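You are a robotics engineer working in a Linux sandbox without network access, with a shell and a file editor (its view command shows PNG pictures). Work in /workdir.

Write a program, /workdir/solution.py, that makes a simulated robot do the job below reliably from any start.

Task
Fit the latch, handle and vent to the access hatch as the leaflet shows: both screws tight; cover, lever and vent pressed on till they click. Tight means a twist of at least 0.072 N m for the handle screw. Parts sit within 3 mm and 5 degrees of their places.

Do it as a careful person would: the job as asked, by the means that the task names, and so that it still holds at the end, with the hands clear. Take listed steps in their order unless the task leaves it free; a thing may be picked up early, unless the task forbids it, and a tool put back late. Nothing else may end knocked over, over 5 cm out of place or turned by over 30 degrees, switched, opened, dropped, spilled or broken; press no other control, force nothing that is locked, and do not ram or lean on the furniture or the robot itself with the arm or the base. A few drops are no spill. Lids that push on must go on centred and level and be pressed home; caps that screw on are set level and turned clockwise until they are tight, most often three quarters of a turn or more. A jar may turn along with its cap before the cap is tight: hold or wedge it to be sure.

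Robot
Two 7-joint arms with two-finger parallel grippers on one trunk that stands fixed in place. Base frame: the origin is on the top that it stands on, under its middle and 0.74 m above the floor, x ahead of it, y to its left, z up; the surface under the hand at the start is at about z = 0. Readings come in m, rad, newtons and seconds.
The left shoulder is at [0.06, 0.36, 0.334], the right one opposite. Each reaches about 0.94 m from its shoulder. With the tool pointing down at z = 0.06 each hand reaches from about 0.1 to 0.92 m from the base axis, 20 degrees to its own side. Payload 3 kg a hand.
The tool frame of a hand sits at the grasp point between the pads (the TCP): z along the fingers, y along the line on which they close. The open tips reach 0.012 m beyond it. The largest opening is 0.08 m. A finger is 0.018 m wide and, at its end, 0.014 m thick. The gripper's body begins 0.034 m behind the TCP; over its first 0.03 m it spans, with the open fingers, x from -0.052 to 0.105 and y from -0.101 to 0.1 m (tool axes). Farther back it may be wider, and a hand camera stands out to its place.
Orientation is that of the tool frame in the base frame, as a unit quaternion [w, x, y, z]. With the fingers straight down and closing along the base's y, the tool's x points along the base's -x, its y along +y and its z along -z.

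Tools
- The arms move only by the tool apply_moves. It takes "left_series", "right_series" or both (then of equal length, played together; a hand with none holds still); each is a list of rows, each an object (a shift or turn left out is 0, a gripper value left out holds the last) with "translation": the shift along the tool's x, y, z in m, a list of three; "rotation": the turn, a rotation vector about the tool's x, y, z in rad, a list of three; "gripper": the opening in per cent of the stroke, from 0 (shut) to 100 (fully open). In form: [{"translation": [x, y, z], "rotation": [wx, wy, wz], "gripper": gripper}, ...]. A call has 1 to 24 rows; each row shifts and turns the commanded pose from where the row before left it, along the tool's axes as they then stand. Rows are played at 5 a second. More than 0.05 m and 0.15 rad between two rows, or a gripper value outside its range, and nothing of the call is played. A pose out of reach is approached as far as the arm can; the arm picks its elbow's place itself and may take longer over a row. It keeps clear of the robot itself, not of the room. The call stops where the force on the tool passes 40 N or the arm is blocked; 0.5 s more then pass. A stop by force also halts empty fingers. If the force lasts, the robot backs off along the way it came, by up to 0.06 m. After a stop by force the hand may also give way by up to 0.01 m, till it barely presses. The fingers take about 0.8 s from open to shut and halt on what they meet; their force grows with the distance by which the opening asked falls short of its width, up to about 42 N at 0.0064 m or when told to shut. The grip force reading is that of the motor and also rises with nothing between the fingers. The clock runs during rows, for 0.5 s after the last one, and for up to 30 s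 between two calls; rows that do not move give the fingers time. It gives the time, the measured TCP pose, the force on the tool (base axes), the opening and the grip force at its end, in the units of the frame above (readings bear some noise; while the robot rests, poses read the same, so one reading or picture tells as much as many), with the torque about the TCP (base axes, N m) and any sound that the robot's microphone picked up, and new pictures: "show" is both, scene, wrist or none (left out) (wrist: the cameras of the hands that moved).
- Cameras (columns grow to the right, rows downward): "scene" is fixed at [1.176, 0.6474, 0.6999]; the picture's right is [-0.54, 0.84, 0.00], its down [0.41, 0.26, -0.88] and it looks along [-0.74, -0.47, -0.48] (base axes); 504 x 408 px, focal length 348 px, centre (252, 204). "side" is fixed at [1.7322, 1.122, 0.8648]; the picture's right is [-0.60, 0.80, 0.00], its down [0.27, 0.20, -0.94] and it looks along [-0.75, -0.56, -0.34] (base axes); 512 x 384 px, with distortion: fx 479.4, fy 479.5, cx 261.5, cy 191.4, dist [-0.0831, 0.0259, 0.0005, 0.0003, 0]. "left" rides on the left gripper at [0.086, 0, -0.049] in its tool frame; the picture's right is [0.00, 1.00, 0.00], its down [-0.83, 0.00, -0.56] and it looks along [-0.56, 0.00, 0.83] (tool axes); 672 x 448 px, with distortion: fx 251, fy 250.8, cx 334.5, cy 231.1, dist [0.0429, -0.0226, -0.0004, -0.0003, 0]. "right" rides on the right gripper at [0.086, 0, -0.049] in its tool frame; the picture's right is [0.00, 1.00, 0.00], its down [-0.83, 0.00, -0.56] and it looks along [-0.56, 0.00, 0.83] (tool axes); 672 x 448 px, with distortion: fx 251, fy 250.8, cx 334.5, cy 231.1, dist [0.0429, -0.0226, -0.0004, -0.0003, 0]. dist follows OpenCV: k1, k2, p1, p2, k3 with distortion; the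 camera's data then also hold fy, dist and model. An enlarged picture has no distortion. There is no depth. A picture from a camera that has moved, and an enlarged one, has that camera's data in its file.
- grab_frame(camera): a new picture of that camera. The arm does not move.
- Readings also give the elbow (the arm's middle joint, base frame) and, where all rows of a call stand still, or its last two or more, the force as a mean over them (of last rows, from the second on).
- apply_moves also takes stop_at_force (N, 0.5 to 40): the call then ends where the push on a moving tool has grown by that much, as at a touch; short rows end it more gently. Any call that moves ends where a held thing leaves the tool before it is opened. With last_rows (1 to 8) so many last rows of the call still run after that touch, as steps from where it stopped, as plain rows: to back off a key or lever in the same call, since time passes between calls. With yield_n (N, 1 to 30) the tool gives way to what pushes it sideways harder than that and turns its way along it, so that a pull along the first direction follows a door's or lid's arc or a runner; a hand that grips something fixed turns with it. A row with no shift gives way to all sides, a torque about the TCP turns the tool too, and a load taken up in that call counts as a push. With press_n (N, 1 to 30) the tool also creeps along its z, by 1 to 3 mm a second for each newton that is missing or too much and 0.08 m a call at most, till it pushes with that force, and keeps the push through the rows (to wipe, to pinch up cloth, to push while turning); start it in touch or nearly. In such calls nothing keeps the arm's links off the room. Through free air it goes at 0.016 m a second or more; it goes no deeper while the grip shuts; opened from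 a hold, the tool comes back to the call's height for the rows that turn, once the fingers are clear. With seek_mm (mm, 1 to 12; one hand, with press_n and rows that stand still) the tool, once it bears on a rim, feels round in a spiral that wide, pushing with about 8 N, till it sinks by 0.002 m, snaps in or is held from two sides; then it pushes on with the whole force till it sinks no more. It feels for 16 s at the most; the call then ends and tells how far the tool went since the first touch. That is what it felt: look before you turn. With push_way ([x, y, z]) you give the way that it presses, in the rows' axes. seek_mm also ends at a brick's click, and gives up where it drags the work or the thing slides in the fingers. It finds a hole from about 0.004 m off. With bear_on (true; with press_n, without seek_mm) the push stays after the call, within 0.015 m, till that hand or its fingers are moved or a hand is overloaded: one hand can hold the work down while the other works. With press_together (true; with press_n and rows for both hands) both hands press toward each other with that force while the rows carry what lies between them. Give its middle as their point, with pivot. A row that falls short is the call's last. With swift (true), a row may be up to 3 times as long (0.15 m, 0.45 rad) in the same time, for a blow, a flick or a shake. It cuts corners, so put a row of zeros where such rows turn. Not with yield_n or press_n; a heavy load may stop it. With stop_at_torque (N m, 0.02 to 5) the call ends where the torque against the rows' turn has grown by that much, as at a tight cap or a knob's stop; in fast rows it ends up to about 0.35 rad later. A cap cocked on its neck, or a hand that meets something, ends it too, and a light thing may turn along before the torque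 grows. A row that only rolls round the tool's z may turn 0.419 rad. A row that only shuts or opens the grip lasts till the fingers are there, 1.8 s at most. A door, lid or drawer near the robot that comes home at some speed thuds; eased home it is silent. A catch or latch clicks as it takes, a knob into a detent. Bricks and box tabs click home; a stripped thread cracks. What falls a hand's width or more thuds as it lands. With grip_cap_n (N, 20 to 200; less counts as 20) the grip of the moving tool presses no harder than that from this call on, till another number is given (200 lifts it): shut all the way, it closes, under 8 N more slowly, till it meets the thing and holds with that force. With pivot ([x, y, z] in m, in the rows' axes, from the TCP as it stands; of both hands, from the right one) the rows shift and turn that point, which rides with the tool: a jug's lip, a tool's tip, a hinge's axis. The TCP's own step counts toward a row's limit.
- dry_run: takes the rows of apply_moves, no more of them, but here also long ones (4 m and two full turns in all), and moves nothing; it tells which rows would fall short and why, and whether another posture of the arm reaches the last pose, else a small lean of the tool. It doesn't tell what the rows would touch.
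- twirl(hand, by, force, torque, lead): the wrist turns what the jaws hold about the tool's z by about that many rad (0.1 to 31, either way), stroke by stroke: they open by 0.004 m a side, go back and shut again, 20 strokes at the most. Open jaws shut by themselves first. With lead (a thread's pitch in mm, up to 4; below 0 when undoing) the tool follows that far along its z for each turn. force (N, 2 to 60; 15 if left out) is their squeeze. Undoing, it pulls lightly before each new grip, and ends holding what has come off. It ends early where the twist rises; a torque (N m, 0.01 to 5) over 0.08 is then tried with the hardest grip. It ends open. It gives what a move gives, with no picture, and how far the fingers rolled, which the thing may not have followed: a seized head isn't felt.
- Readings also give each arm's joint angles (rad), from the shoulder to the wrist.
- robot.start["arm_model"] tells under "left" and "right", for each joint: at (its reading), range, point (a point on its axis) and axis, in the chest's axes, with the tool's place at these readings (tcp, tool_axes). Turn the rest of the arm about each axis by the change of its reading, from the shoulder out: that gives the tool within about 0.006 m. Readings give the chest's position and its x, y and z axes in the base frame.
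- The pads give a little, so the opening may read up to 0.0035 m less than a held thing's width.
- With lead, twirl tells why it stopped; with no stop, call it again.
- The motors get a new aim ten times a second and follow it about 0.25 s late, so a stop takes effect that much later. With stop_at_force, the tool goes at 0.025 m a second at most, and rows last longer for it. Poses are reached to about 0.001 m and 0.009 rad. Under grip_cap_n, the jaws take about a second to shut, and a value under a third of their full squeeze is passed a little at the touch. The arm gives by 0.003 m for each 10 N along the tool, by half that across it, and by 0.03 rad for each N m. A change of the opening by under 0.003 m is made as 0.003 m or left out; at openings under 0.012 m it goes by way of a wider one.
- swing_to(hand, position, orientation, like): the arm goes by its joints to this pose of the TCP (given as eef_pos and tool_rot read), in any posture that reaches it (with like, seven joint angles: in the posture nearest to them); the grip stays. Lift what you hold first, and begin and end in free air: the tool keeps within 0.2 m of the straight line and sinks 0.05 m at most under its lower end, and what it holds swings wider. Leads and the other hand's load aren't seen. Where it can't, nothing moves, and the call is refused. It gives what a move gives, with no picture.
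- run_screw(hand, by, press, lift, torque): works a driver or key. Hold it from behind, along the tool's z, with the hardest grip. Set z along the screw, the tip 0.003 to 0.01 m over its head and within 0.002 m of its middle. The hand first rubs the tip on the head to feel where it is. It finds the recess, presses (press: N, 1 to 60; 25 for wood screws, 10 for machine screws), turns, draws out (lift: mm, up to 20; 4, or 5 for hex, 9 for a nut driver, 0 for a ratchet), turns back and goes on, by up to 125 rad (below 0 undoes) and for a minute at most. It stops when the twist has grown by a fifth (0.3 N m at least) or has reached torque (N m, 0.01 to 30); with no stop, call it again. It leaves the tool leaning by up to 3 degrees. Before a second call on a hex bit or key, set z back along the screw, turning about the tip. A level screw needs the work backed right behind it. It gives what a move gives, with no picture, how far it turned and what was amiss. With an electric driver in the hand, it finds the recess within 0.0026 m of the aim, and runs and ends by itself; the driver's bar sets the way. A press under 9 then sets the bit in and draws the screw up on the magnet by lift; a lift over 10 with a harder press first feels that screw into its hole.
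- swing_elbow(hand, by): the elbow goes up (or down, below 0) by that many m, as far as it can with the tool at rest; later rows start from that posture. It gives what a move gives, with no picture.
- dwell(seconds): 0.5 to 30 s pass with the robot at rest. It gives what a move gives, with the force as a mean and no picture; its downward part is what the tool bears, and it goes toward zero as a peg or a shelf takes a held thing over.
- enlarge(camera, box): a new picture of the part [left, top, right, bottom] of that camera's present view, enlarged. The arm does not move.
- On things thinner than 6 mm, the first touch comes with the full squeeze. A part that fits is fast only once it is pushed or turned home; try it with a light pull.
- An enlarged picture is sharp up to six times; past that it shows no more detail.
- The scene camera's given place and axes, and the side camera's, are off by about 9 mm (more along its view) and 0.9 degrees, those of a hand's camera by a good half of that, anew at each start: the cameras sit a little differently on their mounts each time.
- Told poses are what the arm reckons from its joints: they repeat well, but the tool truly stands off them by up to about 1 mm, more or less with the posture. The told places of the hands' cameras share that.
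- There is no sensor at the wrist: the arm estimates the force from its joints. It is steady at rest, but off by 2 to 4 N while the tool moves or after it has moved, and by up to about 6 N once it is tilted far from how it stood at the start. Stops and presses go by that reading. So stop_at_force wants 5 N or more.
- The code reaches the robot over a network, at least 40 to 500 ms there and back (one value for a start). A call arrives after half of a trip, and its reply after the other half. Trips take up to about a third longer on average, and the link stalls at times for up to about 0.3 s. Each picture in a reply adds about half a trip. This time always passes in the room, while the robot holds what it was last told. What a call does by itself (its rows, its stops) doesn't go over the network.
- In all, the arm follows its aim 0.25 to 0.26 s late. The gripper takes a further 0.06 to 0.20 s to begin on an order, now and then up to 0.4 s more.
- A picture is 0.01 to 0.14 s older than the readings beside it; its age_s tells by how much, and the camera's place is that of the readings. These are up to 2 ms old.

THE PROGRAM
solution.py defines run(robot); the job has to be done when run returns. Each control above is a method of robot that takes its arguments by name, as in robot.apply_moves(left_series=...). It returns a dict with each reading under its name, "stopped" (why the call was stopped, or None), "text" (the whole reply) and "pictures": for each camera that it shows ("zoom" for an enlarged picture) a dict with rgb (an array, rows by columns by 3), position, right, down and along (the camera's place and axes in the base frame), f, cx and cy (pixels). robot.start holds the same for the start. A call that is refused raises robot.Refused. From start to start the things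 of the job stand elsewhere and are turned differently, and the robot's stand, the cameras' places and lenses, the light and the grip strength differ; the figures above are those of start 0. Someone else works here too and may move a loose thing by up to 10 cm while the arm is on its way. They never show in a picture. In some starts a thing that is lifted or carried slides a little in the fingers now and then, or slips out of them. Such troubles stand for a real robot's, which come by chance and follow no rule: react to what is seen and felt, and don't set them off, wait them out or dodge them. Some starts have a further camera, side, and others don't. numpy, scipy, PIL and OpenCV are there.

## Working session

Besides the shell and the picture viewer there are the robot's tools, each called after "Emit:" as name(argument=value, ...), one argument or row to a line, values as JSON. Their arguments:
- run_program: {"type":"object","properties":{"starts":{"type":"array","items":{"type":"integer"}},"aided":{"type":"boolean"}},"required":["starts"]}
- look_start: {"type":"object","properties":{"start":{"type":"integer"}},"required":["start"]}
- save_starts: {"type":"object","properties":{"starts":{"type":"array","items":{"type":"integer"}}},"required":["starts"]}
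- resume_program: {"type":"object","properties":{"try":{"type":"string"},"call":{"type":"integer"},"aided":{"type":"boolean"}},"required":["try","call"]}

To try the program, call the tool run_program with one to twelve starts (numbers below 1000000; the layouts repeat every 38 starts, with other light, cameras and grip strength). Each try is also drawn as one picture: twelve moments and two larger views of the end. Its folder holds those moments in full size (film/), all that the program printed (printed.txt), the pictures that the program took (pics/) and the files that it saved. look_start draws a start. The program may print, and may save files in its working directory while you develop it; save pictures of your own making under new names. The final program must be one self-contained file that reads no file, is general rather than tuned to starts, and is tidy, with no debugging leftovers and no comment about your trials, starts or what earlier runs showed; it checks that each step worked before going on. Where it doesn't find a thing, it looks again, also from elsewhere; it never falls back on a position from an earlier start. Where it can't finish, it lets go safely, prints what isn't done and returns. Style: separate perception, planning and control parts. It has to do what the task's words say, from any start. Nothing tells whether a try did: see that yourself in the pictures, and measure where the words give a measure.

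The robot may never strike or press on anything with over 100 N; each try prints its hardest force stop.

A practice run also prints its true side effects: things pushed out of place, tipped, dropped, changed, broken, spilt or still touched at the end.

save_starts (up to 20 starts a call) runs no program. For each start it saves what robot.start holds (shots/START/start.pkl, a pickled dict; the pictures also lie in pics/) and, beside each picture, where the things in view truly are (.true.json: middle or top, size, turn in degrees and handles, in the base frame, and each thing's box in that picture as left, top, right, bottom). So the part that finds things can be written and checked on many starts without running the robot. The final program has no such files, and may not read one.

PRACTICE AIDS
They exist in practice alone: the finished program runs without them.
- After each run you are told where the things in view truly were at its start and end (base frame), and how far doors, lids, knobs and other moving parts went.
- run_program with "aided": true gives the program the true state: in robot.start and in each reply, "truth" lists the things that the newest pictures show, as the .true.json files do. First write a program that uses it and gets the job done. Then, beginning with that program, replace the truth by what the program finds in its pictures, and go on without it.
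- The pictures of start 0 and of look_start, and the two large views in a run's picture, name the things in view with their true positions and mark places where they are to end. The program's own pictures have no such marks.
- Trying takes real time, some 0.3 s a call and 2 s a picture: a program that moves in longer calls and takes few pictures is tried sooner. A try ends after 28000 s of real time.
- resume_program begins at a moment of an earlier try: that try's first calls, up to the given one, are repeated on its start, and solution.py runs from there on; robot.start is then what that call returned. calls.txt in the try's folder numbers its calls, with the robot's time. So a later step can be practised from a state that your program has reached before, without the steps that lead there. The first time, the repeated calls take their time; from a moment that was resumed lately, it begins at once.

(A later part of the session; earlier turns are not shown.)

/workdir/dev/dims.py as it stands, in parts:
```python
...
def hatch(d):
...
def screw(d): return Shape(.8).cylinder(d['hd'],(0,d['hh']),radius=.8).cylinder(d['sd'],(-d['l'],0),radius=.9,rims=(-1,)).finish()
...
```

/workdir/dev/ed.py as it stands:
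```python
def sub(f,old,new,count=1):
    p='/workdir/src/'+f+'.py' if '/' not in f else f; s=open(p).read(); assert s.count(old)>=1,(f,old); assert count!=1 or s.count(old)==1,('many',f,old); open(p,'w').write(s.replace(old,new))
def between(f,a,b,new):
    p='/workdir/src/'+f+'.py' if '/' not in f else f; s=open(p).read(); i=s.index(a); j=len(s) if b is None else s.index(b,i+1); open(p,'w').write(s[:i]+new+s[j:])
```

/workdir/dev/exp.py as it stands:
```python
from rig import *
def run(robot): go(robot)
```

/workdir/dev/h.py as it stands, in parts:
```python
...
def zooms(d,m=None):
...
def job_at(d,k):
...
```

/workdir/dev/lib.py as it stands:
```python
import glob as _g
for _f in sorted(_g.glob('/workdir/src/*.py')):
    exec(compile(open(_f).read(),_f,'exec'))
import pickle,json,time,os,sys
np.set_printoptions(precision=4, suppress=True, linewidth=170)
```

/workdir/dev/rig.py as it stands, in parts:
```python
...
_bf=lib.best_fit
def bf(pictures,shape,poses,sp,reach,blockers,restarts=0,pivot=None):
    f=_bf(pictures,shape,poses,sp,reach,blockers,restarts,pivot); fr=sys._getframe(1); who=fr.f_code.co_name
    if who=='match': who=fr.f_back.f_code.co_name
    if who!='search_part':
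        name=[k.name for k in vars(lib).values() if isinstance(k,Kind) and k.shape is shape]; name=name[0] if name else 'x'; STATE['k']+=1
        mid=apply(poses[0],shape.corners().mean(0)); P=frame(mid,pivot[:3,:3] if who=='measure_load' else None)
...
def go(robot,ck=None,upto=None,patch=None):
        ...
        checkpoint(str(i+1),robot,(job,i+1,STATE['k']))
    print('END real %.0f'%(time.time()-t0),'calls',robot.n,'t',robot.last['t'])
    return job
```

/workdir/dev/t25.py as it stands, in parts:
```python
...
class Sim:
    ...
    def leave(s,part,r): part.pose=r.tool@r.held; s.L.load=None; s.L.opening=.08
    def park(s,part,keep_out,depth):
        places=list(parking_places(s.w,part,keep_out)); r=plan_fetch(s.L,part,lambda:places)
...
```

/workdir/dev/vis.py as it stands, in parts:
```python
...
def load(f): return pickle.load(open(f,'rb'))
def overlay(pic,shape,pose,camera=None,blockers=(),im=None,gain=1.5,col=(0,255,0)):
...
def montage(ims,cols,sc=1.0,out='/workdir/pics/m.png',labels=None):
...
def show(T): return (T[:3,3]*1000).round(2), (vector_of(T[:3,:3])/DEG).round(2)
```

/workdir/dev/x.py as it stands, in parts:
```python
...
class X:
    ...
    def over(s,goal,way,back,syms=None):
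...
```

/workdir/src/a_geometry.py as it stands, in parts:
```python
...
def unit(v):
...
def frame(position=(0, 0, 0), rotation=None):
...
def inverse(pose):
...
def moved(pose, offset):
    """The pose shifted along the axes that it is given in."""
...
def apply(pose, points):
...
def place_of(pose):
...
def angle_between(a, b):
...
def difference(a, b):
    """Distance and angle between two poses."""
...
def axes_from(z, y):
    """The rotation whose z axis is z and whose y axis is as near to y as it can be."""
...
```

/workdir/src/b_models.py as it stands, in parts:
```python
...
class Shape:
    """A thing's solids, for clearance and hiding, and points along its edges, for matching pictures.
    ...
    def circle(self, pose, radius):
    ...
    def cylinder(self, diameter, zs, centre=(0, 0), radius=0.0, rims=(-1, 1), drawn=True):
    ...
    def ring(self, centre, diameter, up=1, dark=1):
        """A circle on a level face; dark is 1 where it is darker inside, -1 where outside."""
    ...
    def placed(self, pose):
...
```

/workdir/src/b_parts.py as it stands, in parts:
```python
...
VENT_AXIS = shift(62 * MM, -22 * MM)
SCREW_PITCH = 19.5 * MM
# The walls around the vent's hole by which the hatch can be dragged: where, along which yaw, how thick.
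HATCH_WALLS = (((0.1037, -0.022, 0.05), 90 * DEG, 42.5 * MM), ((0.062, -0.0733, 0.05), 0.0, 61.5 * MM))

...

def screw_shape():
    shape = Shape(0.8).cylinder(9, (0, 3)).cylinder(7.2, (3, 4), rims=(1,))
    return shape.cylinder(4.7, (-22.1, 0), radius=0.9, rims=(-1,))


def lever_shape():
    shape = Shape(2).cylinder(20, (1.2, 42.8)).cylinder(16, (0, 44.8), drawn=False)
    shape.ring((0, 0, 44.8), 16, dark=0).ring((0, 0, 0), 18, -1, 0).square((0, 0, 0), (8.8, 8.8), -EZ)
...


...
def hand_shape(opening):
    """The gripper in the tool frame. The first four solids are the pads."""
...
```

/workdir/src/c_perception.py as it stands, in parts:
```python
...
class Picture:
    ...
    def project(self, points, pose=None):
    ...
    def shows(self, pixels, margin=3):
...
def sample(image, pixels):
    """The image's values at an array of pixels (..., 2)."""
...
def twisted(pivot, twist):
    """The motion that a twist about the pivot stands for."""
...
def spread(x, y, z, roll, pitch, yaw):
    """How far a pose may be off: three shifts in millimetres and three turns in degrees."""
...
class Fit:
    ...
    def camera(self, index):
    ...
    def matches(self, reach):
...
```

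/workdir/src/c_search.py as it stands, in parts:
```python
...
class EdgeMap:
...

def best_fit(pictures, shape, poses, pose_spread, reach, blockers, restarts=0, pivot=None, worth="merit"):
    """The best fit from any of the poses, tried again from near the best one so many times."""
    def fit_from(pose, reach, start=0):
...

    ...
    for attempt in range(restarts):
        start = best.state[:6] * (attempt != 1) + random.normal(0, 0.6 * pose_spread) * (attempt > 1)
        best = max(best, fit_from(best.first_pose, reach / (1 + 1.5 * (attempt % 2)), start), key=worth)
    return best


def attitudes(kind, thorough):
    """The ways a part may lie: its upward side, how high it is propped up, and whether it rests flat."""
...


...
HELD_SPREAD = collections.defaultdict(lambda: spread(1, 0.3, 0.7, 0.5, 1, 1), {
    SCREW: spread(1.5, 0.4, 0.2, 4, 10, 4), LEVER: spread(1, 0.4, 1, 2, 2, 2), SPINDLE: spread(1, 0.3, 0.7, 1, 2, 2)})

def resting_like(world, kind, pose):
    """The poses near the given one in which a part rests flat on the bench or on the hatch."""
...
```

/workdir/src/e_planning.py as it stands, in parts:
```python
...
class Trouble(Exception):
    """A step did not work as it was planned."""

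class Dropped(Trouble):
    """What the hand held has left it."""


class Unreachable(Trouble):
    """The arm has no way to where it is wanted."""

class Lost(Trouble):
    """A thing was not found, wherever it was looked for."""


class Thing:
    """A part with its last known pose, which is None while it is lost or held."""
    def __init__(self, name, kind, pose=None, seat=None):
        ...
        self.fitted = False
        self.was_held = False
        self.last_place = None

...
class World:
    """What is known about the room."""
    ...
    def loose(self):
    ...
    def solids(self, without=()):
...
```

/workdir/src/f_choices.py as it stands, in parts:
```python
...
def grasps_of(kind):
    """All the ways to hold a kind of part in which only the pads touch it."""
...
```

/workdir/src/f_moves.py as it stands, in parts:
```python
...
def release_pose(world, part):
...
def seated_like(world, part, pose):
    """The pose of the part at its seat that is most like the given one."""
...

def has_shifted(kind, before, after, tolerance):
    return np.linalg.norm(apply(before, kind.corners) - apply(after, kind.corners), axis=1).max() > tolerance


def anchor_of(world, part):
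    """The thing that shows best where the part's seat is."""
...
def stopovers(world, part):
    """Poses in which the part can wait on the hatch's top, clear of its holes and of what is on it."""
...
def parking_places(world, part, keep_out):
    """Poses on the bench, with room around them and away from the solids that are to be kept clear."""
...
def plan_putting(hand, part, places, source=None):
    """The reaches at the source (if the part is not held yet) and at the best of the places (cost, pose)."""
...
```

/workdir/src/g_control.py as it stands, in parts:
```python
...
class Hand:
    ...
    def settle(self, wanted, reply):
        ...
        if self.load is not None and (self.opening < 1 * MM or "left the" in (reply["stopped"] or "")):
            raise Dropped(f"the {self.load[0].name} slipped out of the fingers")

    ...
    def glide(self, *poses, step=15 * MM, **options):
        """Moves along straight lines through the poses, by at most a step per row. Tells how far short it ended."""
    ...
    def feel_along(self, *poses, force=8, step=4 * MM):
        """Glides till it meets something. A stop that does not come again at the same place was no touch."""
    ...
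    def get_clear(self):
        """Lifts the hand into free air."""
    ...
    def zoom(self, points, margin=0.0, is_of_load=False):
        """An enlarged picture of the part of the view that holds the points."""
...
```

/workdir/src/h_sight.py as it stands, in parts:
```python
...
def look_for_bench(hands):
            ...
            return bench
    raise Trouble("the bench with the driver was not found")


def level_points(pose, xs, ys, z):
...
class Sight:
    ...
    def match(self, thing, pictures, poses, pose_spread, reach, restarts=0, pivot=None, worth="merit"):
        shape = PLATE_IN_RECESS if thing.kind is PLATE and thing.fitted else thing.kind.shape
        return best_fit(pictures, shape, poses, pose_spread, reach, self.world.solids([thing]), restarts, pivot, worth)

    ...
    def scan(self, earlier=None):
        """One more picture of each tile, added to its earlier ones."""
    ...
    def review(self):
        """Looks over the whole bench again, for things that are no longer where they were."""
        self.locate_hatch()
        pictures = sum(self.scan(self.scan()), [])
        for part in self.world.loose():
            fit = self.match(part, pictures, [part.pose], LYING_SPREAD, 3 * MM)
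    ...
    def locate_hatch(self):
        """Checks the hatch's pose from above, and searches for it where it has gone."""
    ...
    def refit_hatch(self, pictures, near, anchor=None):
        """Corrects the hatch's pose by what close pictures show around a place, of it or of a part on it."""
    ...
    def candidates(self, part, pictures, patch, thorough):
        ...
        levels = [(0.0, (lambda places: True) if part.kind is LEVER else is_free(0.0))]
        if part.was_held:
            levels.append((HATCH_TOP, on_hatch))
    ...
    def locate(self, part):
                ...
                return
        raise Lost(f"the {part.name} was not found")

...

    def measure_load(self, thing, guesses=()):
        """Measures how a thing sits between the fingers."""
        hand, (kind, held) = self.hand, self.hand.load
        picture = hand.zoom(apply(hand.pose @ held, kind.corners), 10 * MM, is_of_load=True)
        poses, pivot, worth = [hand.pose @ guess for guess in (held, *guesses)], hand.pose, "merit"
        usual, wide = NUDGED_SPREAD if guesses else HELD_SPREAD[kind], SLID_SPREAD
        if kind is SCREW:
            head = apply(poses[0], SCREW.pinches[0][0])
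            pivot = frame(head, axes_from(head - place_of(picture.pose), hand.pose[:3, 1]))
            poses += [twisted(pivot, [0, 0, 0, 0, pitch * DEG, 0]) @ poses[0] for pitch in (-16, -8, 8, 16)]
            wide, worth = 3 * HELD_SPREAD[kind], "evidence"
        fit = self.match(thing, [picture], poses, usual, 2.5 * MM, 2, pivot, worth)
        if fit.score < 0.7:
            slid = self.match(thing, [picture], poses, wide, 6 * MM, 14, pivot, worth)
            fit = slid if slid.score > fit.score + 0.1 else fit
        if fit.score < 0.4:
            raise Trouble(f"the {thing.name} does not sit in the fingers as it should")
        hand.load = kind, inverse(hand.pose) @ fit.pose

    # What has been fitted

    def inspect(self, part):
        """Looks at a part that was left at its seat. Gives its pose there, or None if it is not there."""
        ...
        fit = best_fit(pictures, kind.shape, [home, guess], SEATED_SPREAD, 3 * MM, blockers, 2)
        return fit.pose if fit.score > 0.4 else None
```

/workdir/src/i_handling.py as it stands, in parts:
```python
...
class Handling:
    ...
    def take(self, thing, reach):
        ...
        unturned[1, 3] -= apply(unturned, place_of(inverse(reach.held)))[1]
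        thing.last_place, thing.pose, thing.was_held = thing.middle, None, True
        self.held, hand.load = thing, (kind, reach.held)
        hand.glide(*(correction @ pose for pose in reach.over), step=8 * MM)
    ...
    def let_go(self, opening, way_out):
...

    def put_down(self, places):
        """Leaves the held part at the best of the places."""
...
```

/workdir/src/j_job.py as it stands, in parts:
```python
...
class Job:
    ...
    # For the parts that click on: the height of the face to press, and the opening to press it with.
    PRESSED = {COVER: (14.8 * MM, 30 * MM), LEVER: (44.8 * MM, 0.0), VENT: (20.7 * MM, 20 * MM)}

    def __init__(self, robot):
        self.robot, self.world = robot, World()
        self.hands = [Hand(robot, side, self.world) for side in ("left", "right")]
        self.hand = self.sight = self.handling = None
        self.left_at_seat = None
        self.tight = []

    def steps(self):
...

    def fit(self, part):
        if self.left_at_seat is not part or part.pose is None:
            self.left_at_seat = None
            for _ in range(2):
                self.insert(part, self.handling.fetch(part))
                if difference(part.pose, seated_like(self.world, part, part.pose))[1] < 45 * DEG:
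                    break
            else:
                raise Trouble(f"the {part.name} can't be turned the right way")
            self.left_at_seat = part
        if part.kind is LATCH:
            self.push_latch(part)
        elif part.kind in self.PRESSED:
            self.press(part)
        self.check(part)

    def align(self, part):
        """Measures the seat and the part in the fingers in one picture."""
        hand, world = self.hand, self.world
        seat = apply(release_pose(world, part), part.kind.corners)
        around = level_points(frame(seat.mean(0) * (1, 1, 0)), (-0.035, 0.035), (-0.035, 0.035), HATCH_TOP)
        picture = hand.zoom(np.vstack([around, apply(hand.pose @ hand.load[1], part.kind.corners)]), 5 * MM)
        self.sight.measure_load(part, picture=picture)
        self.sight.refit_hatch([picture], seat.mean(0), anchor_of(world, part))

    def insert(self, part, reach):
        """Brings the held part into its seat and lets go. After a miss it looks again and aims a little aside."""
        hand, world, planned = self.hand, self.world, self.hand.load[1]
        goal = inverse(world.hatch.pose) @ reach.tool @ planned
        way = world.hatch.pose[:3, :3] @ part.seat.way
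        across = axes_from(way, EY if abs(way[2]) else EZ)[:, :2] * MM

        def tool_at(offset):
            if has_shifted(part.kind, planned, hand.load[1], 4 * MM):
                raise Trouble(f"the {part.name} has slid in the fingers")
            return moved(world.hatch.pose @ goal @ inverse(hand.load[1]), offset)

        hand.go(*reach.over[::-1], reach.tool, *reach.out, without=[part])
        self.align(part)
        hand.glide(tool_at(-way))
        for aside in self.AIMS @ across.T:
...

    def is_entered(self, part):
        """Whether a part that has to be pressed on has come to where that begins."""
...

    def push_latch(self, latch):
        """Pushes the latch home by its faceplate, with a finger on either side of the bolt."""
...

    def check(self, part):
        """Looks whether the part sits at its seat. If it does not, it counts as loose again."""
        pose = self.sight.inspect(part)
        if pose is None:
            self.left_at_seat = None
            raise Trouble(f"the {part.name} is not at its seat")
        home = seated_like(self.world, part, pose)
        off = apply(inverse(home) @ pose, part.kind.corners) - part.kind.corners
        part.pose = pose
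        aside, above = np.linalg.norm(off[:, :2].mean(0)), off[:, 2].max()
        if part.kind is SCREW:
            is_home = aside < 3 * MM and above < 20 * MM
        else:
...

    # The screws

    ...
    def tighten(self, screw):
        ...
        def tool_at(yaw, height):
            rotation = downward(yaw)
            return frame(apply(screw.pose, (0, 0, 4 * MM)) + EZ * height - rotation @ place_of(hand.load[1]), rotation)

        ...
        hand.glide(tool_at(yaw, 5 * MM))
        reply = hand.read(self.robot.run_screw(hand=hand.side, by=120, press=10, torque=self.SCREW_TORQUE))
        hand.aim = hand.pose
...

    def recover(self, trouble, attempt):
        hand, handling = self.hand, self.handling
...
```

```bash
cd /workdir/dev; python3 - <<'E'
from ed import *
sub('i_handling','''        thing.last_place, thing.pose, thing.was_held = thing.middle, None, True
''','''        thing.taken_from, thing.pose = thing.pose, None
''')
sub('e_planning','''        self.was_held = False
''','''        self.taken_from = None
''')
sub('h_sight','if part.was_held:','if part.taken_from is not None:')
between('i_handling','    def put_down(','    def park(','''    def put_down(self, places, anyhow=False):
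        """Leaves the held part at the best of the places; anyhow, wherever it first touches there."""
        hand, part = self.hand, self.held
        for _ in range(3):
            reaches = plan_putting(hand, part, places)
            if not reaches:
                break
            reach, held = reaches[0], hand.load[1]
            hand.go(*reach.over[::-1], reach.tool, *reach.out, without=[part])
            if not anyhow:
                self.sight.measure_load(part)
                if has_shifted(part.kind, held, hand.load[1], 2.5 * MM):
                    continue
            hand.glide(reach.over[0])
            if hand.feel_along(reach.tool) < 4 * MM or anyhow:
                return self.let_go(reach.opening, [inverse(reach.tool) @ pose for pose in reach.out])
            hand.glide(*reach.over)
            places = [place for place in places if np.linalg.norm(place[1][:2, 3] - (reach.tool @ held)[:2, 3]) > 0.03]
        raise Trouble(f"there is no place to put the {part.name} down")

    def empty_hand(self):
        """Gets rid of the held part, even if it is not known just how it sits in the fingers."""
        hand, part = self.hand, self.held
        with contextlib.suppress(Trouble):
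            return self.put_down([(0, pose) for pose in stopovers(self.world, part)]
                                 + [(1 + rank, pose) for rank, pose in parking_places(self.world, part, [])], True)
        if not self.note_drop():
            hand.feel_along(frame((*hand.aim[:2, 3], 0), hand.aim[:3, :3]))
            self.let_go(min(hand.opening + 6 * MM, hand.FULL_OPENING), [inverse(hand.aim) @ moved(hand.aim, EZ * 0.06)])

    def note_drop(self):
        """Tells whether the held thing has left the fingers, and if so, notes where to look for it."""
        hand, thing = self.hand, self.held
        if thing is None or hand.load is not None:
            return False
        self.held, thing.last_place = None, place_of(hand.pose)
        likely = [thing.taken_from] + ([self.world.hatch.pose @ thing.seat.home] if thing.seat else [])
        thing.pose = next((pose for pose in likely if np.linalg.norm((place_of(pose) - thing.last_place)[:2]) < 0.03), None)
        return True

''')
sub('g_control','''            raise Dropped(f"the {self.load[0].name} slipped out of the fingers")''','''            name, self.load = self.load[0].name, None
            raise Trouble(f"the {name} slipped out of the fingers")''')
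sub('e_planning','''class Dropped(Trouble):
    """What the hand held has left it."""


''','')
sub('e_planning','''class Lost(Trouble):
    """A thing was not found, wherever it was looked for."""


''','')
sub('h_sight','raise Lost(','raise Trouble(')
between('j_job','    def fit(self','    def is_entered(','''    def fit(self, part):
        if not self.is_entered(part, self.look_at_seat(part)):
            for _ in range(2):
                self.insert(part, self.handling.fetch(part))
                if difference(part.pose, seated_like(self.world, part, part.pose))[1] < 45 * DEG:
                    break
            else:
                raise Trouble(f"the {part.name} can't be turned the right way")
        if part.kind is LATCH:
            self.push_latch(part)
        elif part.kind in self.PRESSED:
            self.press(part)
        self.check(part)

    def look_at_seat(self, part):
        """The pose of a part that is thought to be at its seat, if it is seen there."""
        if part.pose is None or not is_near_seat(self.world, part):
            return None
        pose = self.sight.inspect(part)
        part.pose = part.pose if pose is None else pose
        return pose

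    def align(self, part):
        """Measures the part in the fingers, and the seat from the same place."""
        world = self.world
        seat = apply(release_pose(world, part), part.kind.corners).mean(0)
        size = (-0.035, 0.035) if part.kind is SCREW else (-0.055, 0.055)
        self.sight.measure_load(part)
        picture = self.hand.zoom(level_points(frame(seat * (1, 1, 0)), size, size, HATCH_TOP))
        self.sight.refit_hatch([picture], seat, anchor_of(world, part))

    def insert(self, part, reach):
        """Brings the held part into its seat and lets go. After a miss it looks again and aims a little aside."""
        hand, world, planned = self.hand, self.world, self.hand.load[1]
        goal = inverse(world.hatch.pose) @ reach.tool @ planned
        way = world.hatch.pose[:3, :3] @ part.seat.way
        across = axes_from(way, EY if abs(way[2]) else EZ)[:, :2] * MM

        def tool_at(offset):
            if has_shifted(part.kind, planned, hand.load[1], 4 * MM):
                raise Trouble(f"the {part.name} has slid in the fingers")
            return moved(world.hatch.pose @ goal @ inverse(hand.load[1]), offset)

        hand.go(*reach.over[::-1], reach.tool, *reach.out, without=[part])
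        self.align(part)
        hand.glide(tool_at(-way))
        for aside in self.AIMS @ across.T:
            self.align(part)
            start, end, held = tool_at(aside - way), tool_at(aside), hand.load[1]
            hand.glide(start)
            is_in = hand.feel_along(end, step=3 * MM) < 1.5 * MM or self.is_entered(part, hand.pose @ held)
            if is_in and part.kind is SCREW:
                # A screw that misses its hole swings in the fingers without any force to speak of.
                hand.glide(start, step=4 * MM)
                self.sight.measure_load(part)
                is_in = not has_shifted(SCREW, held, hand.load[1], 3 * MM) and hand.feel_along(end, step=3 * MM) < 1.5 * MM
            if is_in:
                return self.handling.let_go(reach.opening, [inverse(reach.tool) @ pose for pose in reach.out])
            hand.glide(start, step=8 * MM)
        raise Trouble(f"the {part.name} does not go into its seat")

''')
between('j_job','    def is_entered(','    def push_latch(','''    def is_entered(self, part, pose):
        """Whether a part at that pose is in its seat, or so far in that it only has to be pushed home."""
        if pose is None:
            return False
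        aside, out, angle = misfit(self.world, part, pose)
        return aside < 2 * MM and angle < (12 if part.kind is SCREW else 7) * DEG and out < self.ENTERED[part.kind] * MM

''')
between('j_job','    def check(','    # The screws','''    def check(self, part):
        """Looks whether the part is at home in its seat. A screw only has to stand in its hole."""
        pose = self.sight.inspect(part)
        if pose is None:
            raise Trouble(f"the {part.name} is not at its seat")
        part.pose = pose
        aside, out, _ = misfit(self.world, part, pose)
        if not self.is_entered(part, pose) or out > 1.5 * MM and (part.kind is LATCH or part.kind in self.PRESSED):
            raise Trouble(f"the {part.name} is {aside / MM:.1f} mm beside its seat and {out / MM:.1f} mm out of it")
        part.pose, part.fitted = pose if part.kind is SCREW else seated_like(self.world, part, pose), True

''')
sub('j_job','''    PRESSED = {''','''    PRESSED = {''')
sub('j_job','''    def __init__(self, robot):
        self.robot, self.world = robot, World()''','''    # How many millimetres a part that has entered its seat can be short of home.
    ENTERED = {LATCH: 35, SPINDLE: 3, CASSETTE: 2.5, PLATE: 1.5, SCREW: 9, COVER: 5, LEVER: 12, VENT: 8}

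    def __init__(self, robot):
        self.robot, self.world = robot, World()''')
sub('j_job','''        self.left_at_seat = None
        self.tight = []
''','')
sub('f_moves','''def has_shifted(''','''def misfit(world, part, pose):
    """How far a part at that pose is beside its way into the seat, how far short of home, and by what angle."""
    home, way = seated_like(world, part, pose), world.hatch.pose[:3, :3] @ unit(part.seat.way)
    offset = apply(pose, part.kind.middle) - apply(home, part.kind.middle)
    angle = angle_between(pose[:3, 2], home[:3, 2]) if part.kind.is_round else difference(pose, home)[1]
    return np.linalg.norm(np.cross(offset, way)), -offset @ way, angle


def is_near_seat(world, part):
    aside, out, angle = misfit(world, part, part.pose)
    return aside < 6 * MM and -6 * MM < out < 0.04 and angle < 20 * DEG


def has_shifted(''')
sub('h_sight','''        return fit.pose if fit.score > 0.4 else None''','''        part.pose = guess
        return fit.pose if fit.score > 0.45 else None''')
between('j_job','    def recover(','def run(robot)','''    def recover(self, attempt):
        """Gets the hand clear and brings what is known up to date, more thoroughly every other time."""
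        hand, handling = self.hand, self.handling
        if handling is None:
            return
        handling.note_drop()
        hand.get_clear()
        if self.world.is_surveyed:
            self.sight.locate_hatch()
            if attempt % 2 and handling.held is None:
                self.sight.review()
            elif attempt % 2 and handling.held is not self.world.driver:
                handling.empty_hand()

    def insist(self, name, step):
        for attempt in range(self.ATTEMPTS):
            try:
                if attempt:
                    self.recover(attempt - 1)
                step()
                return True
            except (Trouble, self.robot.Refused) as trouble:
                print(f"Trouble while trying to {name}: {trouble}.")
        return False

    def withdraw(self):
        """Leaves the hand empty and clear of everything."""
        hand, handling = self.hand, self.handling
        if handling is not None:
            handling.note_drop()
            hand.get_clear()
            if handling.held is self.world.driver:
                self.return_driver()
            elif handling.held is not None:
                handling.empty_hand()
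            hand.get_clear()

    def run(self):
        steps = self.steps()
        while steps and self.insist(*steps[0]):
            steps.pop(0)
        self.insist("get the hand clear", self.withdraw)
        print("Not done: " + ", ".join(name for name, _ in steps) + "." if steps else "Done.")


''')
sub('h_sight','''        self.locate_hatch()
        pictures = sum(self.scan(self.scan()), [])
        for part in self.world.loose():''','''        pictures = sum(self.scan(self.scan()), [])
        for part in self.world.loose():''')
sub('j_job','by=120, press=10, torque','by=120, press=10, lift=4, torque')
sub('/workdir/dev/rig.py','def bf(pictures,shape,poses,sp,reach,blockers,restarts=0,pivot=None):\n    f=_bf(pictures,shape,poses,sp,reach,blockers,restarts,pivot)','def bf(pictures,shape,poses,sp,reach,blockers,restarts=0,pivot=None,worth="merit"):\n    f=_bf(pictures,shape,poses,sp,reach,blockers,restarts,pivot,worth)')
sub('/workdir/dev/rig.py',"name=name[0] if name else 'x'","name=name[0] if name else 'plate'")
sub('/workdir/dev/rig.py',"    print('END real","    job.insist('get clear',job.withdraw)\n    print('END real")
E
cat > t34.py <<'E'
from h import *
d='/workdir/runs/026_start29'; job=job_at(d,6); w=job.world; Z=zooms(d,job.hand.mount); hand=job.hand
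G=grasps_of(SCREW); i=np.argmin(np.linalg.norm(G.poses[:,:3,3]-(.0087,0,.0056),axis=1)+np.abs(G.poses[:,2,1])+G.costs*1e-4); held=inverse(G.poses[i]); ims=[]
for p in Z:
    tool=p.told@inverse(hand.told_mount); px=p.project(apply(tool@held,SCREW.corners))[0]
    if int(p.name)>420 and p.shows(px).all() and p.focal>300:
        p.in_the_way=hand_shape(.0078).placed(tool)[:9]; hand.pose=tool; hand.load=SCREW,held; hand.zoom=lambda *a,**k:p; th=Thing('s',SCREW)
        try: job.sight.measure_load(th)
        except Trouble as e: print(p.name,e); continue
        print(p.name,show(hand.load[1]@inverse(held))[1],((apply(hand.load[1],(0,0,-.022))-apply(held,(0,0,-.022)))*1000).round(1)); ims.append(overlay(p,SCREW.shape,tool@hand.load[1],gain=1.3))
montage(ims[:12],4,.5)
E
OMP_NUM_THREADS=1 python3 t34.py
```

```text
425 [-1.    4.23 -0.67] [0.8 0.7 0.2]
427 [0.05 2.9  0.04] [1.5 0.7 1.4]
429 [-0.86  2.64 -0.47] [0.9 0.8 0.7]
449 [-0.02  4.6   0.07] [1.  0.  0.4]
451 [ -1.72 -26.57  -3.73] [-7.3  1.9 -9. ]
453 [ 1.32 -0.07  0.82] [0.4 0.1 0.5]
455 [1.11 0.31 0.96] [0.6 0.1 0.7]
458 [1.52 0.22 1.48] [ 0.5 -0.1  0.6]
460 [1.17 2.64 1.03] [1.4 0.1 1.2]
463 [0.72 0.69 0.7 ] [0.7 0.3 0.7]
474 the s does not sit in the fingers as it should
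477 the s does not sit in the fingers as it should
```

View /workdir/pics/m.png

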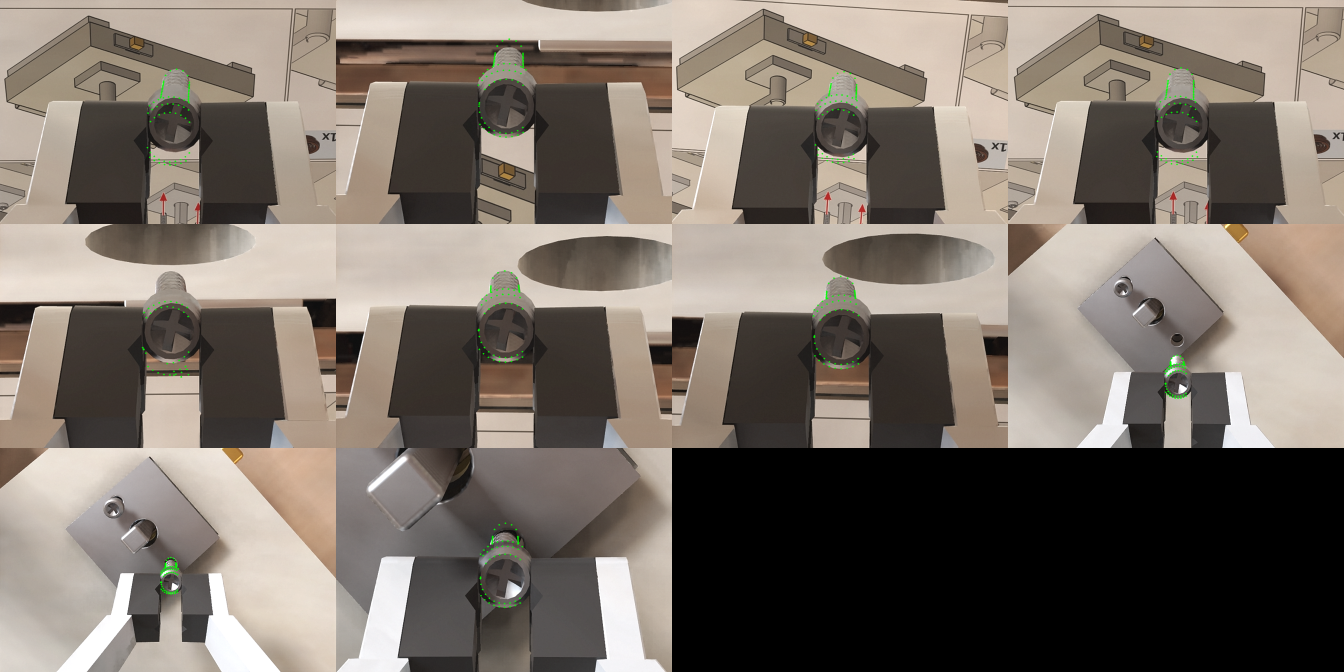

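```bash
cd /workdir/dev; cat > t35.py <<'E'
from h import *
d='/workdir/runs/026_start29'; job=job_at(d,6); w=job.world; Z={p.name:p for p in zooms(d,job.hand.mount)}; hand=job.hand
G=grasps_of(SCREW); i=np.argmin(np.linalg.norm(G.poses[:,:3,3]-(.0087,0,.0056),axis=1)+np.abs(G.poses[:,2,1])+G.costs*1e-4); held=inverse(G.poses[i]); ims=[]
for n in('451','427','463'):
    p=Z[n]; tool=p.told@inverse(hand.told_mount); c=p.project(apply(tool@held,[(0,0,-.003)]))[0][0].astype(int); print(p.focal,apply(inverse(tool@held),place_of(p.pose)))
    for im in (np.clip(p.rgb[...,::-1]*1.3,0,255).astype('u1'),overlay(p,SCREW.shape,tool@held,gain=1.3)):
        ims.append(cv2.resize(im[c[1]-120:c[1]+110,c[0]-75:c[0]+75],None,fx=1.6,fy=1.6,interpolation=cv2.INTER_CUBIC))
montage(ims,6,1)
E
OMP_NUM_THREADS=1 python3 t35.py
```

```text
1385.5 [-0.029   0.0025  0.0974]
1383.0 [-0.029   0.0025  0.0974]
1248.7 [-0.029   0.0025  0.0974]
```

View /workdir/pics/m.png

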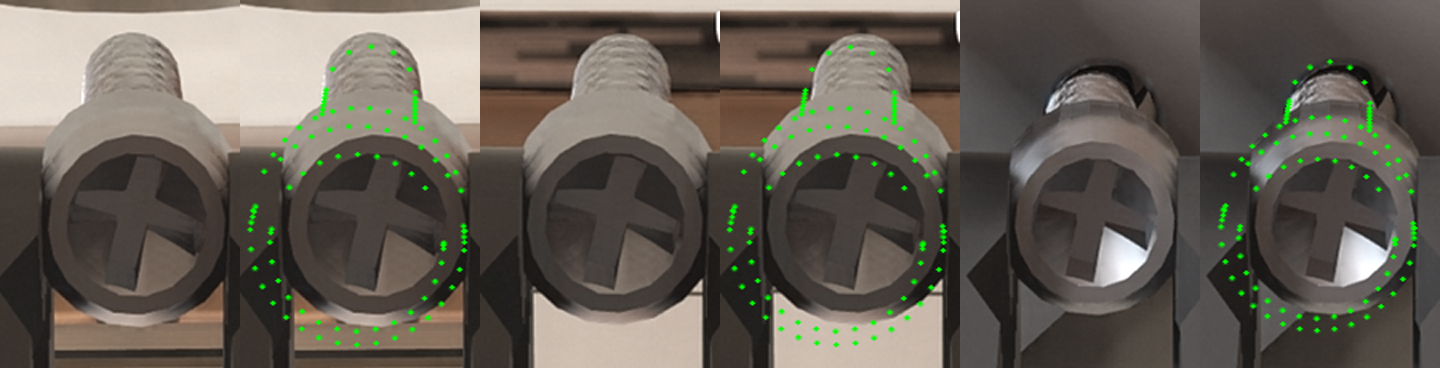

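```bash
cd /workdir/dev; grep -h -o '"name": "handle screw"[^}]*' ../shots/0/pics/000_scene.true.json | head -1; cat > t35.py <<'E'
from h import *
d='/workdir/runs/026_start29'; job=job_at(d,6); w=job.world; Z=zooms(d,job.hand.mount); hand=job.hand; s=w.parts[5]; ims=[]
ps=[p for p in Z if int(p.name)>370 and p.focal>1000 and p.shows(p.project(apply(s.pose,SCREW.corners))[0]).all()][:3]
f=best_fit(ps,SCREW.shape,resting_like(w,SCREW,s.pose),spread(2,2,1,3,3,4),3*MM,[],4); print([p.name for p in ps],f.score,f.pose[2])
for k,p in enumerate(ps):
    cam=f.camera(k); e=apply(inverse(f.pose),place_of(cam)); side=unit(np.cross(EZ,e)); print(angle_between(e,EZ)/DEG)
    u,v=np.meshgrid(np.arange(-26,10,.04),np.arange(-7,7,.04)); P=apply(f.pose,(u[...,None]*EZ+v[...,None]*side)*MM)
    im=np.clip(sample(p.rgb,p.project(P,cam)[0])[...,::-1]*1.3,0,255).astype('u1')
    for z in range(-26,10): cv2.line(im,((z+26)*25,0),((z+26)*25,25 if z%5==0 else 10),(0,0,255) if z==0 else (0,255,0))
    for z in range(-7,7): cv2.line(im,(899,(z+7)*25),(899-(25 if z%5==0 else 10),(z+7)*25),(0,255,0))
    ims.append(im)
cv2.imwrite('/workdir/pics/m.png',np.vstack(ims))
E
OMP_NUM_THREADS=1 python3 t35.py
```

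```text
"name": "handle screw", "centre": [0.34, 0.153, 0.003], "size": [0.009, 0.009, 0.026], "yaw": 10.0, "tilt": 83, "foot_top_z": [-0.003, 0.01]
['371'] 0.8195766697209986 [ 0.9915 -0.0019  0.1298  0.0048]
50.10470665099044
```

View /workdir/pics/m.png

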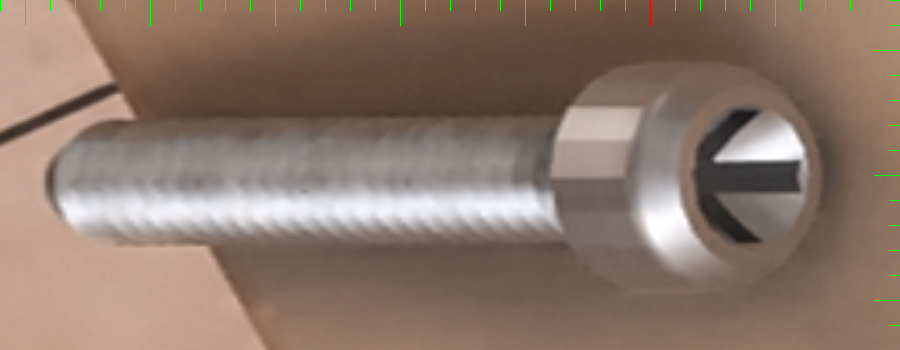

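```bash
cd /workdir/dev; python3 - <<'E'
from ed import *
between('b_parts','def screw_shape():','def lever_shape','''def screw_shape():
    shape = Shape(0.8).cylinder(9, (0, 1.5), rims=(-1,)).cylinder(9, (0.5, 3.9), radius=1.3, rims=(1,))
    shape.ring((0, 0, 4), 7.1, dark=0).ring((0, 0, 4), 5.8, dark=0)
    return shape.cylinder(4.8, (-22.1, 0), radius=0.9, rims=(-1,))


''')
sub('h_sight','fit = self.match(thing, [picture], poses, usual, 2.5 * MM, 2, pivot, worth)','fit = self.match(thing, [picture], poses, usual, 2.5 * MM, 10 if kind is SCREW else 2, pivot, worth)')
E
OMP_NUM_THREADS=1 python3 t34.py
```

```text
425 [  0.98 -26.16   0.31] [-7.2 -0.2 -8.9]
427 [ 0.11 -0.21  0.21] [0.4 0.6 0.6]
429 [-1.01  1.26 -0.74] [0.7 0.7 0.6]
449 [  1.08 -25.48   0.61] [-7.1 -0.3 -8.6]
451 [  0.51 -26.47  -0.36] [-7.3  0.2 -9. ]
453 [ 1.25 -0.24  0.91] [0.4 0.  0.5]
455 [1.12 0.03 0.99] [0.5 0.1 0.6]
458 [0.24 0.71 0.38] [ 0.5 -0.   0.5]
460 [ 0.01  1.43 -0.05] [1.  0.8 0.9]
463 [ 2.25 -0.52  1.21] [ 0.3 -0.4  0.4]
474 [ 5.   45.74 -2.03] [16.3  2.2  2.8]
477 the s does not sit in the fingers as it should
```

View /workdir/pics/m.png

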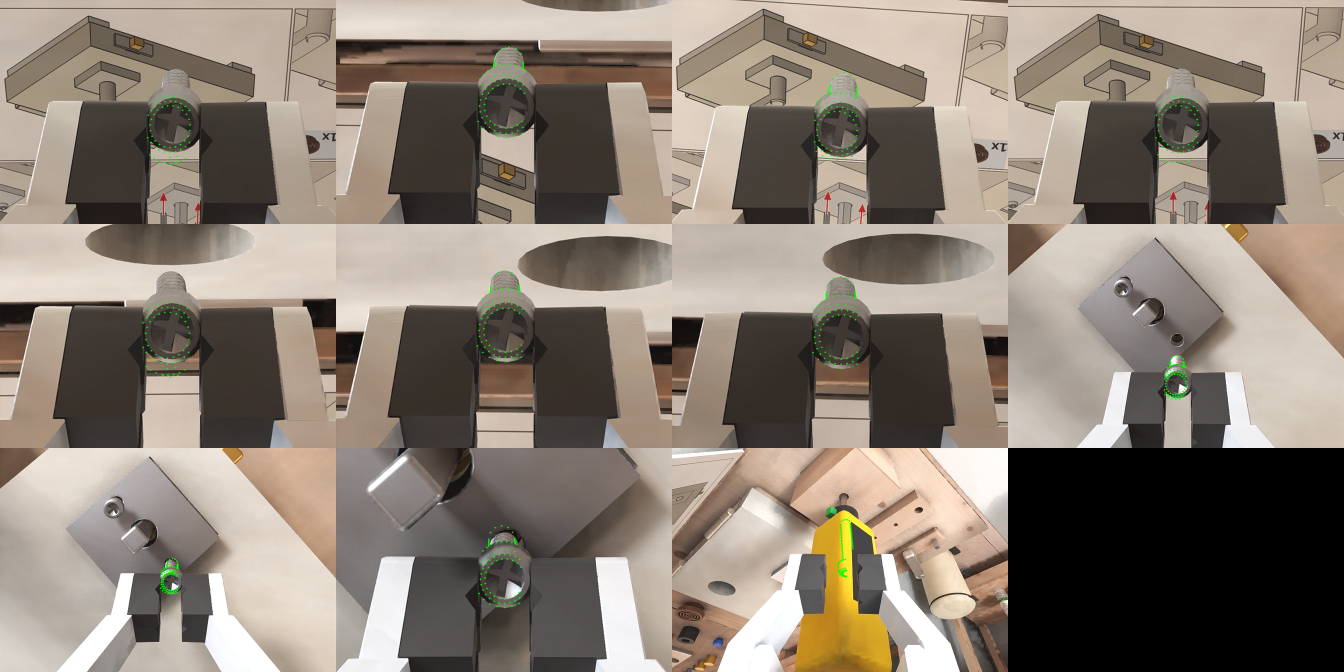

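```bash
cd /workdir/dev; cat > t36.py <<'E'
from h import *
d='/workdir/runs/026_start29'; job=job_at(d,6); w=job.world; Z={p.name:p for p in zooms(d,job.hand.mount)}; hand=job.hand
G=grasps_of(SCREW); i=np.argmin(np.linalg.norm(G.poses[:,:3,3]-(.0087,0,.0056),axis=1)+np.abs(G.poses[:,2,1])+G.costs*1e-4); held=inverse(G.poses[i]); ims=[]
for n in('451','425'):
    p=Z[n]; tool=p.told@inverse(hand.told_mount); p.in_the_way=hand_shape(.0078).placed(tool)[:9]; P=tool@held
    head=apply(P,SCREW.pinches[0][0]); pivot=frame(head,axes_from(head-place_of(p.pose),tool[:3,1]))
    for pitch in(0,-26):
        f=max((Fit([p],SCREW.shape,P,HELD_SPREAD[SCREW],1.2*MM,[],pivot,start=np.array([x*MM,.7*MM,0,0,pitch*DEG,0])) for x in(-1.5,-.7,0,.7,1.5)),key=lambda f:f.evidence)
        print(n,'%.2f ev %.1f n %.0f'%(f.score,f.evidence,f.count),(f.state[:3]/MM).round(1),(f.state[3:]/DEG).round(1))
        m=f.matches(1*MM)[0]; b=np.max(m.belief*np.exp(-.5*(m.offsets/max(1,.35*MM*m.scale))**2),1)
        im=cv2.resize(np.clip(p.rgb[...,::-1]*1.3,0,255).astype('u1'),None,fx=2,fy=2)
        for q,v,ww in zip(m.pixels,b,m.weights): cv2.circle(im,(int(q[0]*2),int(q[1]*2)),1+int(ww*2),(0,int(255*v),int(255*(1-v))),-1)
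        c=p.project(head[None])[0][0].astype(int)*2; ims.append(im[c[1]-260:c[1]+220,c[0]-150:c[0]+150])
montage(ims,4,1)
E
OMP_NUM_THREADS=1 python3 t36.py
```

```text
451 0.89 ev 24.3 n 63 [ 0.7  0.7 -0.1] [ 1.5 -0.1 -0.5 -0.   0.   0.  -0.  -0.   0.  -0.   0.   0.  -0.  -0.   0. ]
451 0.84 ev 19.4 n 58 [-0.3  0.7  0. ] [  0.9 -26.    0.2  -0.   -0.   -0.    0.   -0.    0.   -0.   -0.   -0.    0.   -0.    0. ]
425 0.88 ev 24.8 n 65 [ 0.8  0.7 -0.1] [ 0.3 -0.3 -0.1 -0.   0.   0.  -0.  -0.   0.  -0.   0.   0.  -0.  -0.   0. ]
425 0.81 ev 18.0 n 59 [-0.3  0.6 -0. ] [  2.  -26.7   0.4  -0.   -0.    0.    0.   -0.    0.   -0.   -0.    0.    0.   -0.    0. ]
```

View /workdir/pics/m.png

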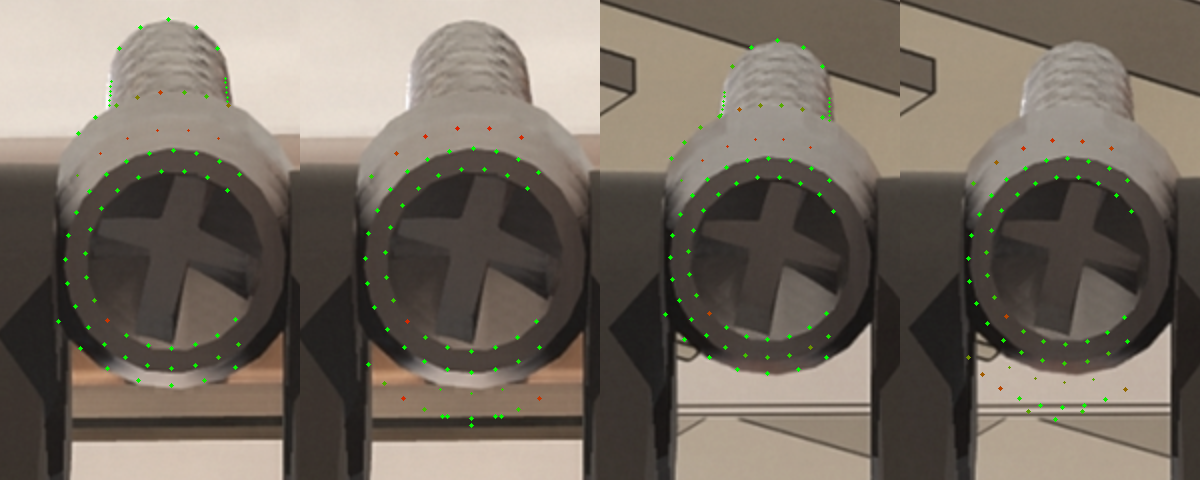

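```bash
cd /workdir/dev; python3 - <<'E'
from ed import *
sub('c_search','''        start = best.state[:6] * (attempt != 1) + random.normal(0, 0.6 * pose_spread) * (attempt > 1)
        best = max(best, fit_from(best.first_pose, reach / (1 + 1.5 * (attempt % 2)), start), key=worth)
''','''        aside = random.normal(0, 0.6 * pose_spread) * (attempt > 1)
        if attempt % 2:
            best = max(best, fit_from(poses[0], reach / 2, aside), key=worth)
        else:
            best = max(best, fit_from(best.first_pose, reach / (1 + attempt % 4), best.state[:6] + aside), key=worth)
''')
sub('c_search','"""The best fit from any of the poses, tried again from near the best one so many times."""','"""The best fit from any of the poses, tried again so many times from near the first or the best one."""')
sub('h_sight','10 if kind is SCREW else 2, pivot','20 if kind is SCREW else 2, pivot')
sub('c_search','SCREW: spread(1.5, 0.4, 0.2, 4, 10, 4)','SCREW: spread(1.5, 0.7, 0.2, 4, 10, 4)')
E
sed -i 's/int(p.name)>420/300<int(p.name)<470/' t34.py; time OMP_NUM_THREADS=1 python3 t34.py; cd ..; cat stub.py; cat solution.py | head
```

```text
309 [ 0.02  0.17 -0.  ] [0.4 0.7 0.5]
311 [-0.06  0.07 -0.04] [0.4 0.7 0.5]
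313 [0.05 0.13 0.1 ] [0.5 0.7 0.5]
332 [0.14 2.82 0.07] [1.4 0.6 1.2]
335 [-0.11  0.49 -0.04] [0.6 0.7 0.6]
337 [-0.2   0.54 -0.02] [0.6 0.8 0.6]
340 [0.21 0.45 0.17] [0.6 0.6 0.6]
342 [-0.12  0.48 -0.12] [0.6 0.8 0.6]
346 [0.4  0.61 0.28] [0.6 0.5 0.6]
348 [-0.04  0.42 -0.03] [0.6 0.7 0.6]
354 [-0.1   5.67  0.13] [2.3 0.7 1.8]
357 [-0.22  5.38  0.02] [2.2 0.7 1.7]
376 [  1.07 -28.65   0.44] [ -8.3   0.1 -10.6]
380 [  0.52 -33.13  -0.43] [ -8.9   0.7 -12.2]
382 [  0.32 -33.17  -1.1 ] [ -8.9   1.  -12.3]
401 [  2.27 -26.33   1.74] [-7.  -0.5 -8.5]
403 [ 1.25 -0.08  0.96] [0.5 0.1 0.6]
405 [1.14 0.01 1.06] [0.5 0.1 0.6]
425 [ -0.18 -26.62  -1.36] [-7.3  0.7 -9.1]
427 [0.06 2.65 0.11] [1.4 0.7 1.3]
429 [0.07 0.02 0.12] [0.5 0.7 0.6]
449 [-0.27 -7.14 -0.45] [-2.1  1.  -1.5]
451 [ 1.28 -0.14  0.98] [0.4 0.  0.5]
453 [ 1.17 -0.34  1.  ] [0.4 0.1 0.4]
455 [1.13 0.03 1.  ] [0.5 0.1 0.5]
458 [ 1.58 -0.08  1.17] [ 0.4 -0.1  0.5]
460 [-0.28  2.49 -0.07] [1.3 0.9 1.2]
463 [0.63 0.22 0.28] [0.5 0.4 0.6]
import sys
sys.path.insert(0,'/workdir/dev')
exec(open('/workdir/dev/exp.py').read())
import sys
sys.path.insert(0,'/workdir/dev')
exec(open('/workdir/dev/exp.py').read())
real	0m8.722s
user	0m8.411s
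sys	0m0.276s
```

```bash
cd /workdir/dev; python3 - <<'E'
from ed import *
between('h_sight','    def measure_load(','    # What has been fitted','''    def measure_load(self, thing, guesses=()):
        """Measures how a thing sits between the fingers."""
        hand, (kind, held) = self.hand, self.hand.load
        picture = hand.zoom(apply(hand.pose @ held, kind.corners), 10 * MM, is_of_load=True)
        poses = [hand.pose @ guess for guess in (held, *guesses)]
        if kind is SCREW:
            fit = fit_held_screw(picture, poses, hand.pose[:3, 1], self.world.solids())
        else:
            fit = self.match(thing, [picture], poses, NUDGED_SPREAD if guesses else HELD_SPREAD[kind], 2.5 * MM, 4, hand.pose)
            if fit.score < 0.7:
                slid = self.match(thing, [picture], poses, SLID_SPREAD, 6 * MM, 24, hand.pose)
                fit = slid if slid.score > fit.score + 0.1 else fit
        if fit.score < 0.4:
            raise Trouble(f"the {thing.name} does not sit in the fingers as it should")
        hand.load = kind, inverse(hand.pose) @ fit.pose

''')
sub('h_sight','restarts=0, pivot=None, worth="merit"):','restarts=0, pivot=None):')
sub('h_sight','restarts, pivot, worth)','restarts, pivot)')
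sub('c_search','''def attitudes(''','''def fit_held_screw(picture, poses, closing, blockers):
    """Finds the head of a pinched screw first, and then how far the shank has swung about it."""
    def pivot_of(pose):
        top = apply(pose, SCREW_TOP)
        return frame(top, axes_from(top - place_of(picture.pose), closing))

    def best_of(twists, poses, reach):
        starts = [twisted(pivot_of(pose), twist) @ pose for pose in poses for twist in twists]
        return best_fit([picture], SCREW.shape, starts, spread(1, 0.7, 0.2, 4, 8, 4), reach, blockers, 0,
                        pivot_of(poses[0]), "evidence")

    fit = best_of([(x * MM, y * MM, 0, 0, 0, 0) for x in np.arange(-3, 3.1, 0.75) for y in (-0.6, 0, 0.6)], poses, 1.2 * MM)
    swung = best_of([(0, 0, 0, 0, pitch * DEG, 0) for pitch in range(-48, 49, 6)], [fit.pose], 1.2 * MM)
    return swung if swung.evidence > fit.evidence + 1 else fit


def attitudes(''')
sub('c_search','''    SCREW: spread(1.5, 0.7, 0.2, 4, 10, 4), LEVER''','''    LEVER''')
sub('b_parts','SCREW_PITCH = 19.5 * MM\n','SCREW_PITCH = 19.5 * MM\nSCREW_TOP = 4 * MM * EZ\n')
sub('j_job','apply(screw.pose, (0, 0, 4 * MM))','apply(screw.pose, SCREW_TOP)')
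sub('/workdir/dev/rig.py',"if who=='match': who=fr.f_back.f_code.co_name","if who=='match': who=fr.f_back.f_code.co_name\n    if who=='best_of': who='measure_load'")
E
time OMP_NUM_THREADS=1 python3 t34.py | tr '\n' ';'
```

```text
309 [0.07 0.15 0.04] [0.4 0.7 0.5];311 [-0.04  0.09 -0.06] [0.4 0.7 0.5];313 [0.05 0.14 0.1 ] [0.5 0.7 0.5];332 [0.19 0.13 0.02] [0.5 0.6 0.5];335 [-0.07  0.48 -0.08] [0.6 0.7 0.6];337 [-0.16  0.54 -0.05] [0.6 0.8 0.6];340 [ 0.04  0.41 -0.27] [0.6 0.8 0.6];342 [-0.06  0.48 -0.16] [0.6 0.8 0.6];346 [ 0.17  0.42 -0.16] [0.6 0.7 0.6];348 [ 0.    0.43 -0.09] [0.6 0.7 0.6];354 [0.1  5.61 0.21] [2.4 0.6 1.7];357 [-0.04  5.   -0.17] [2.1 0.7 1.5];376 [-2.24 -7.58 -3.22] [-4.2  1.7 -4.5];380 [ -1.09 -27.93  -2.47] [ -8.    1.7 -10.7];382 [ -2.17 -23.75  -3.29] [-7.2  2.2 -9.1];401 [ 1.29 -0.13  1.03] [0.4 0.  0.6];403 [ 1.01 -0.06  1.24] [0.5 0.1 0.6];405 [ 1.16 -0.    0.96] [0.5 0.1 0.6];425 [ 0.12 -0.31  0.31] [0.4 0.6 0.5];427 [ 0.05 -0.18  0.28] [0.4 0.6 0.6];429 [0.07 0.14 0.13] [0.5 0.7 0.6];449 [1.34 0.24 1.05] [ 0.6 -0.   0.6];451 [ 1.09 -0.1   1.22] [0.4 0.  0.5];453 [ 1.01 -0.23  1.15] [0.4 0.1 0.5];455 [1.3  0.15 0.7 ] [0.5 0.1 0.6];458 [ 1.41 -0.07  1.35] [ 0.4 -0.1  0.5];460 [0.04 1.48 0.14] [1.  0.7 0.9];463 [ 0.06  0.41 -0.05] [0.6 0.7 0.6];
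real	0m11.704s
user	0m11.482s
sys	0m0.208s
```

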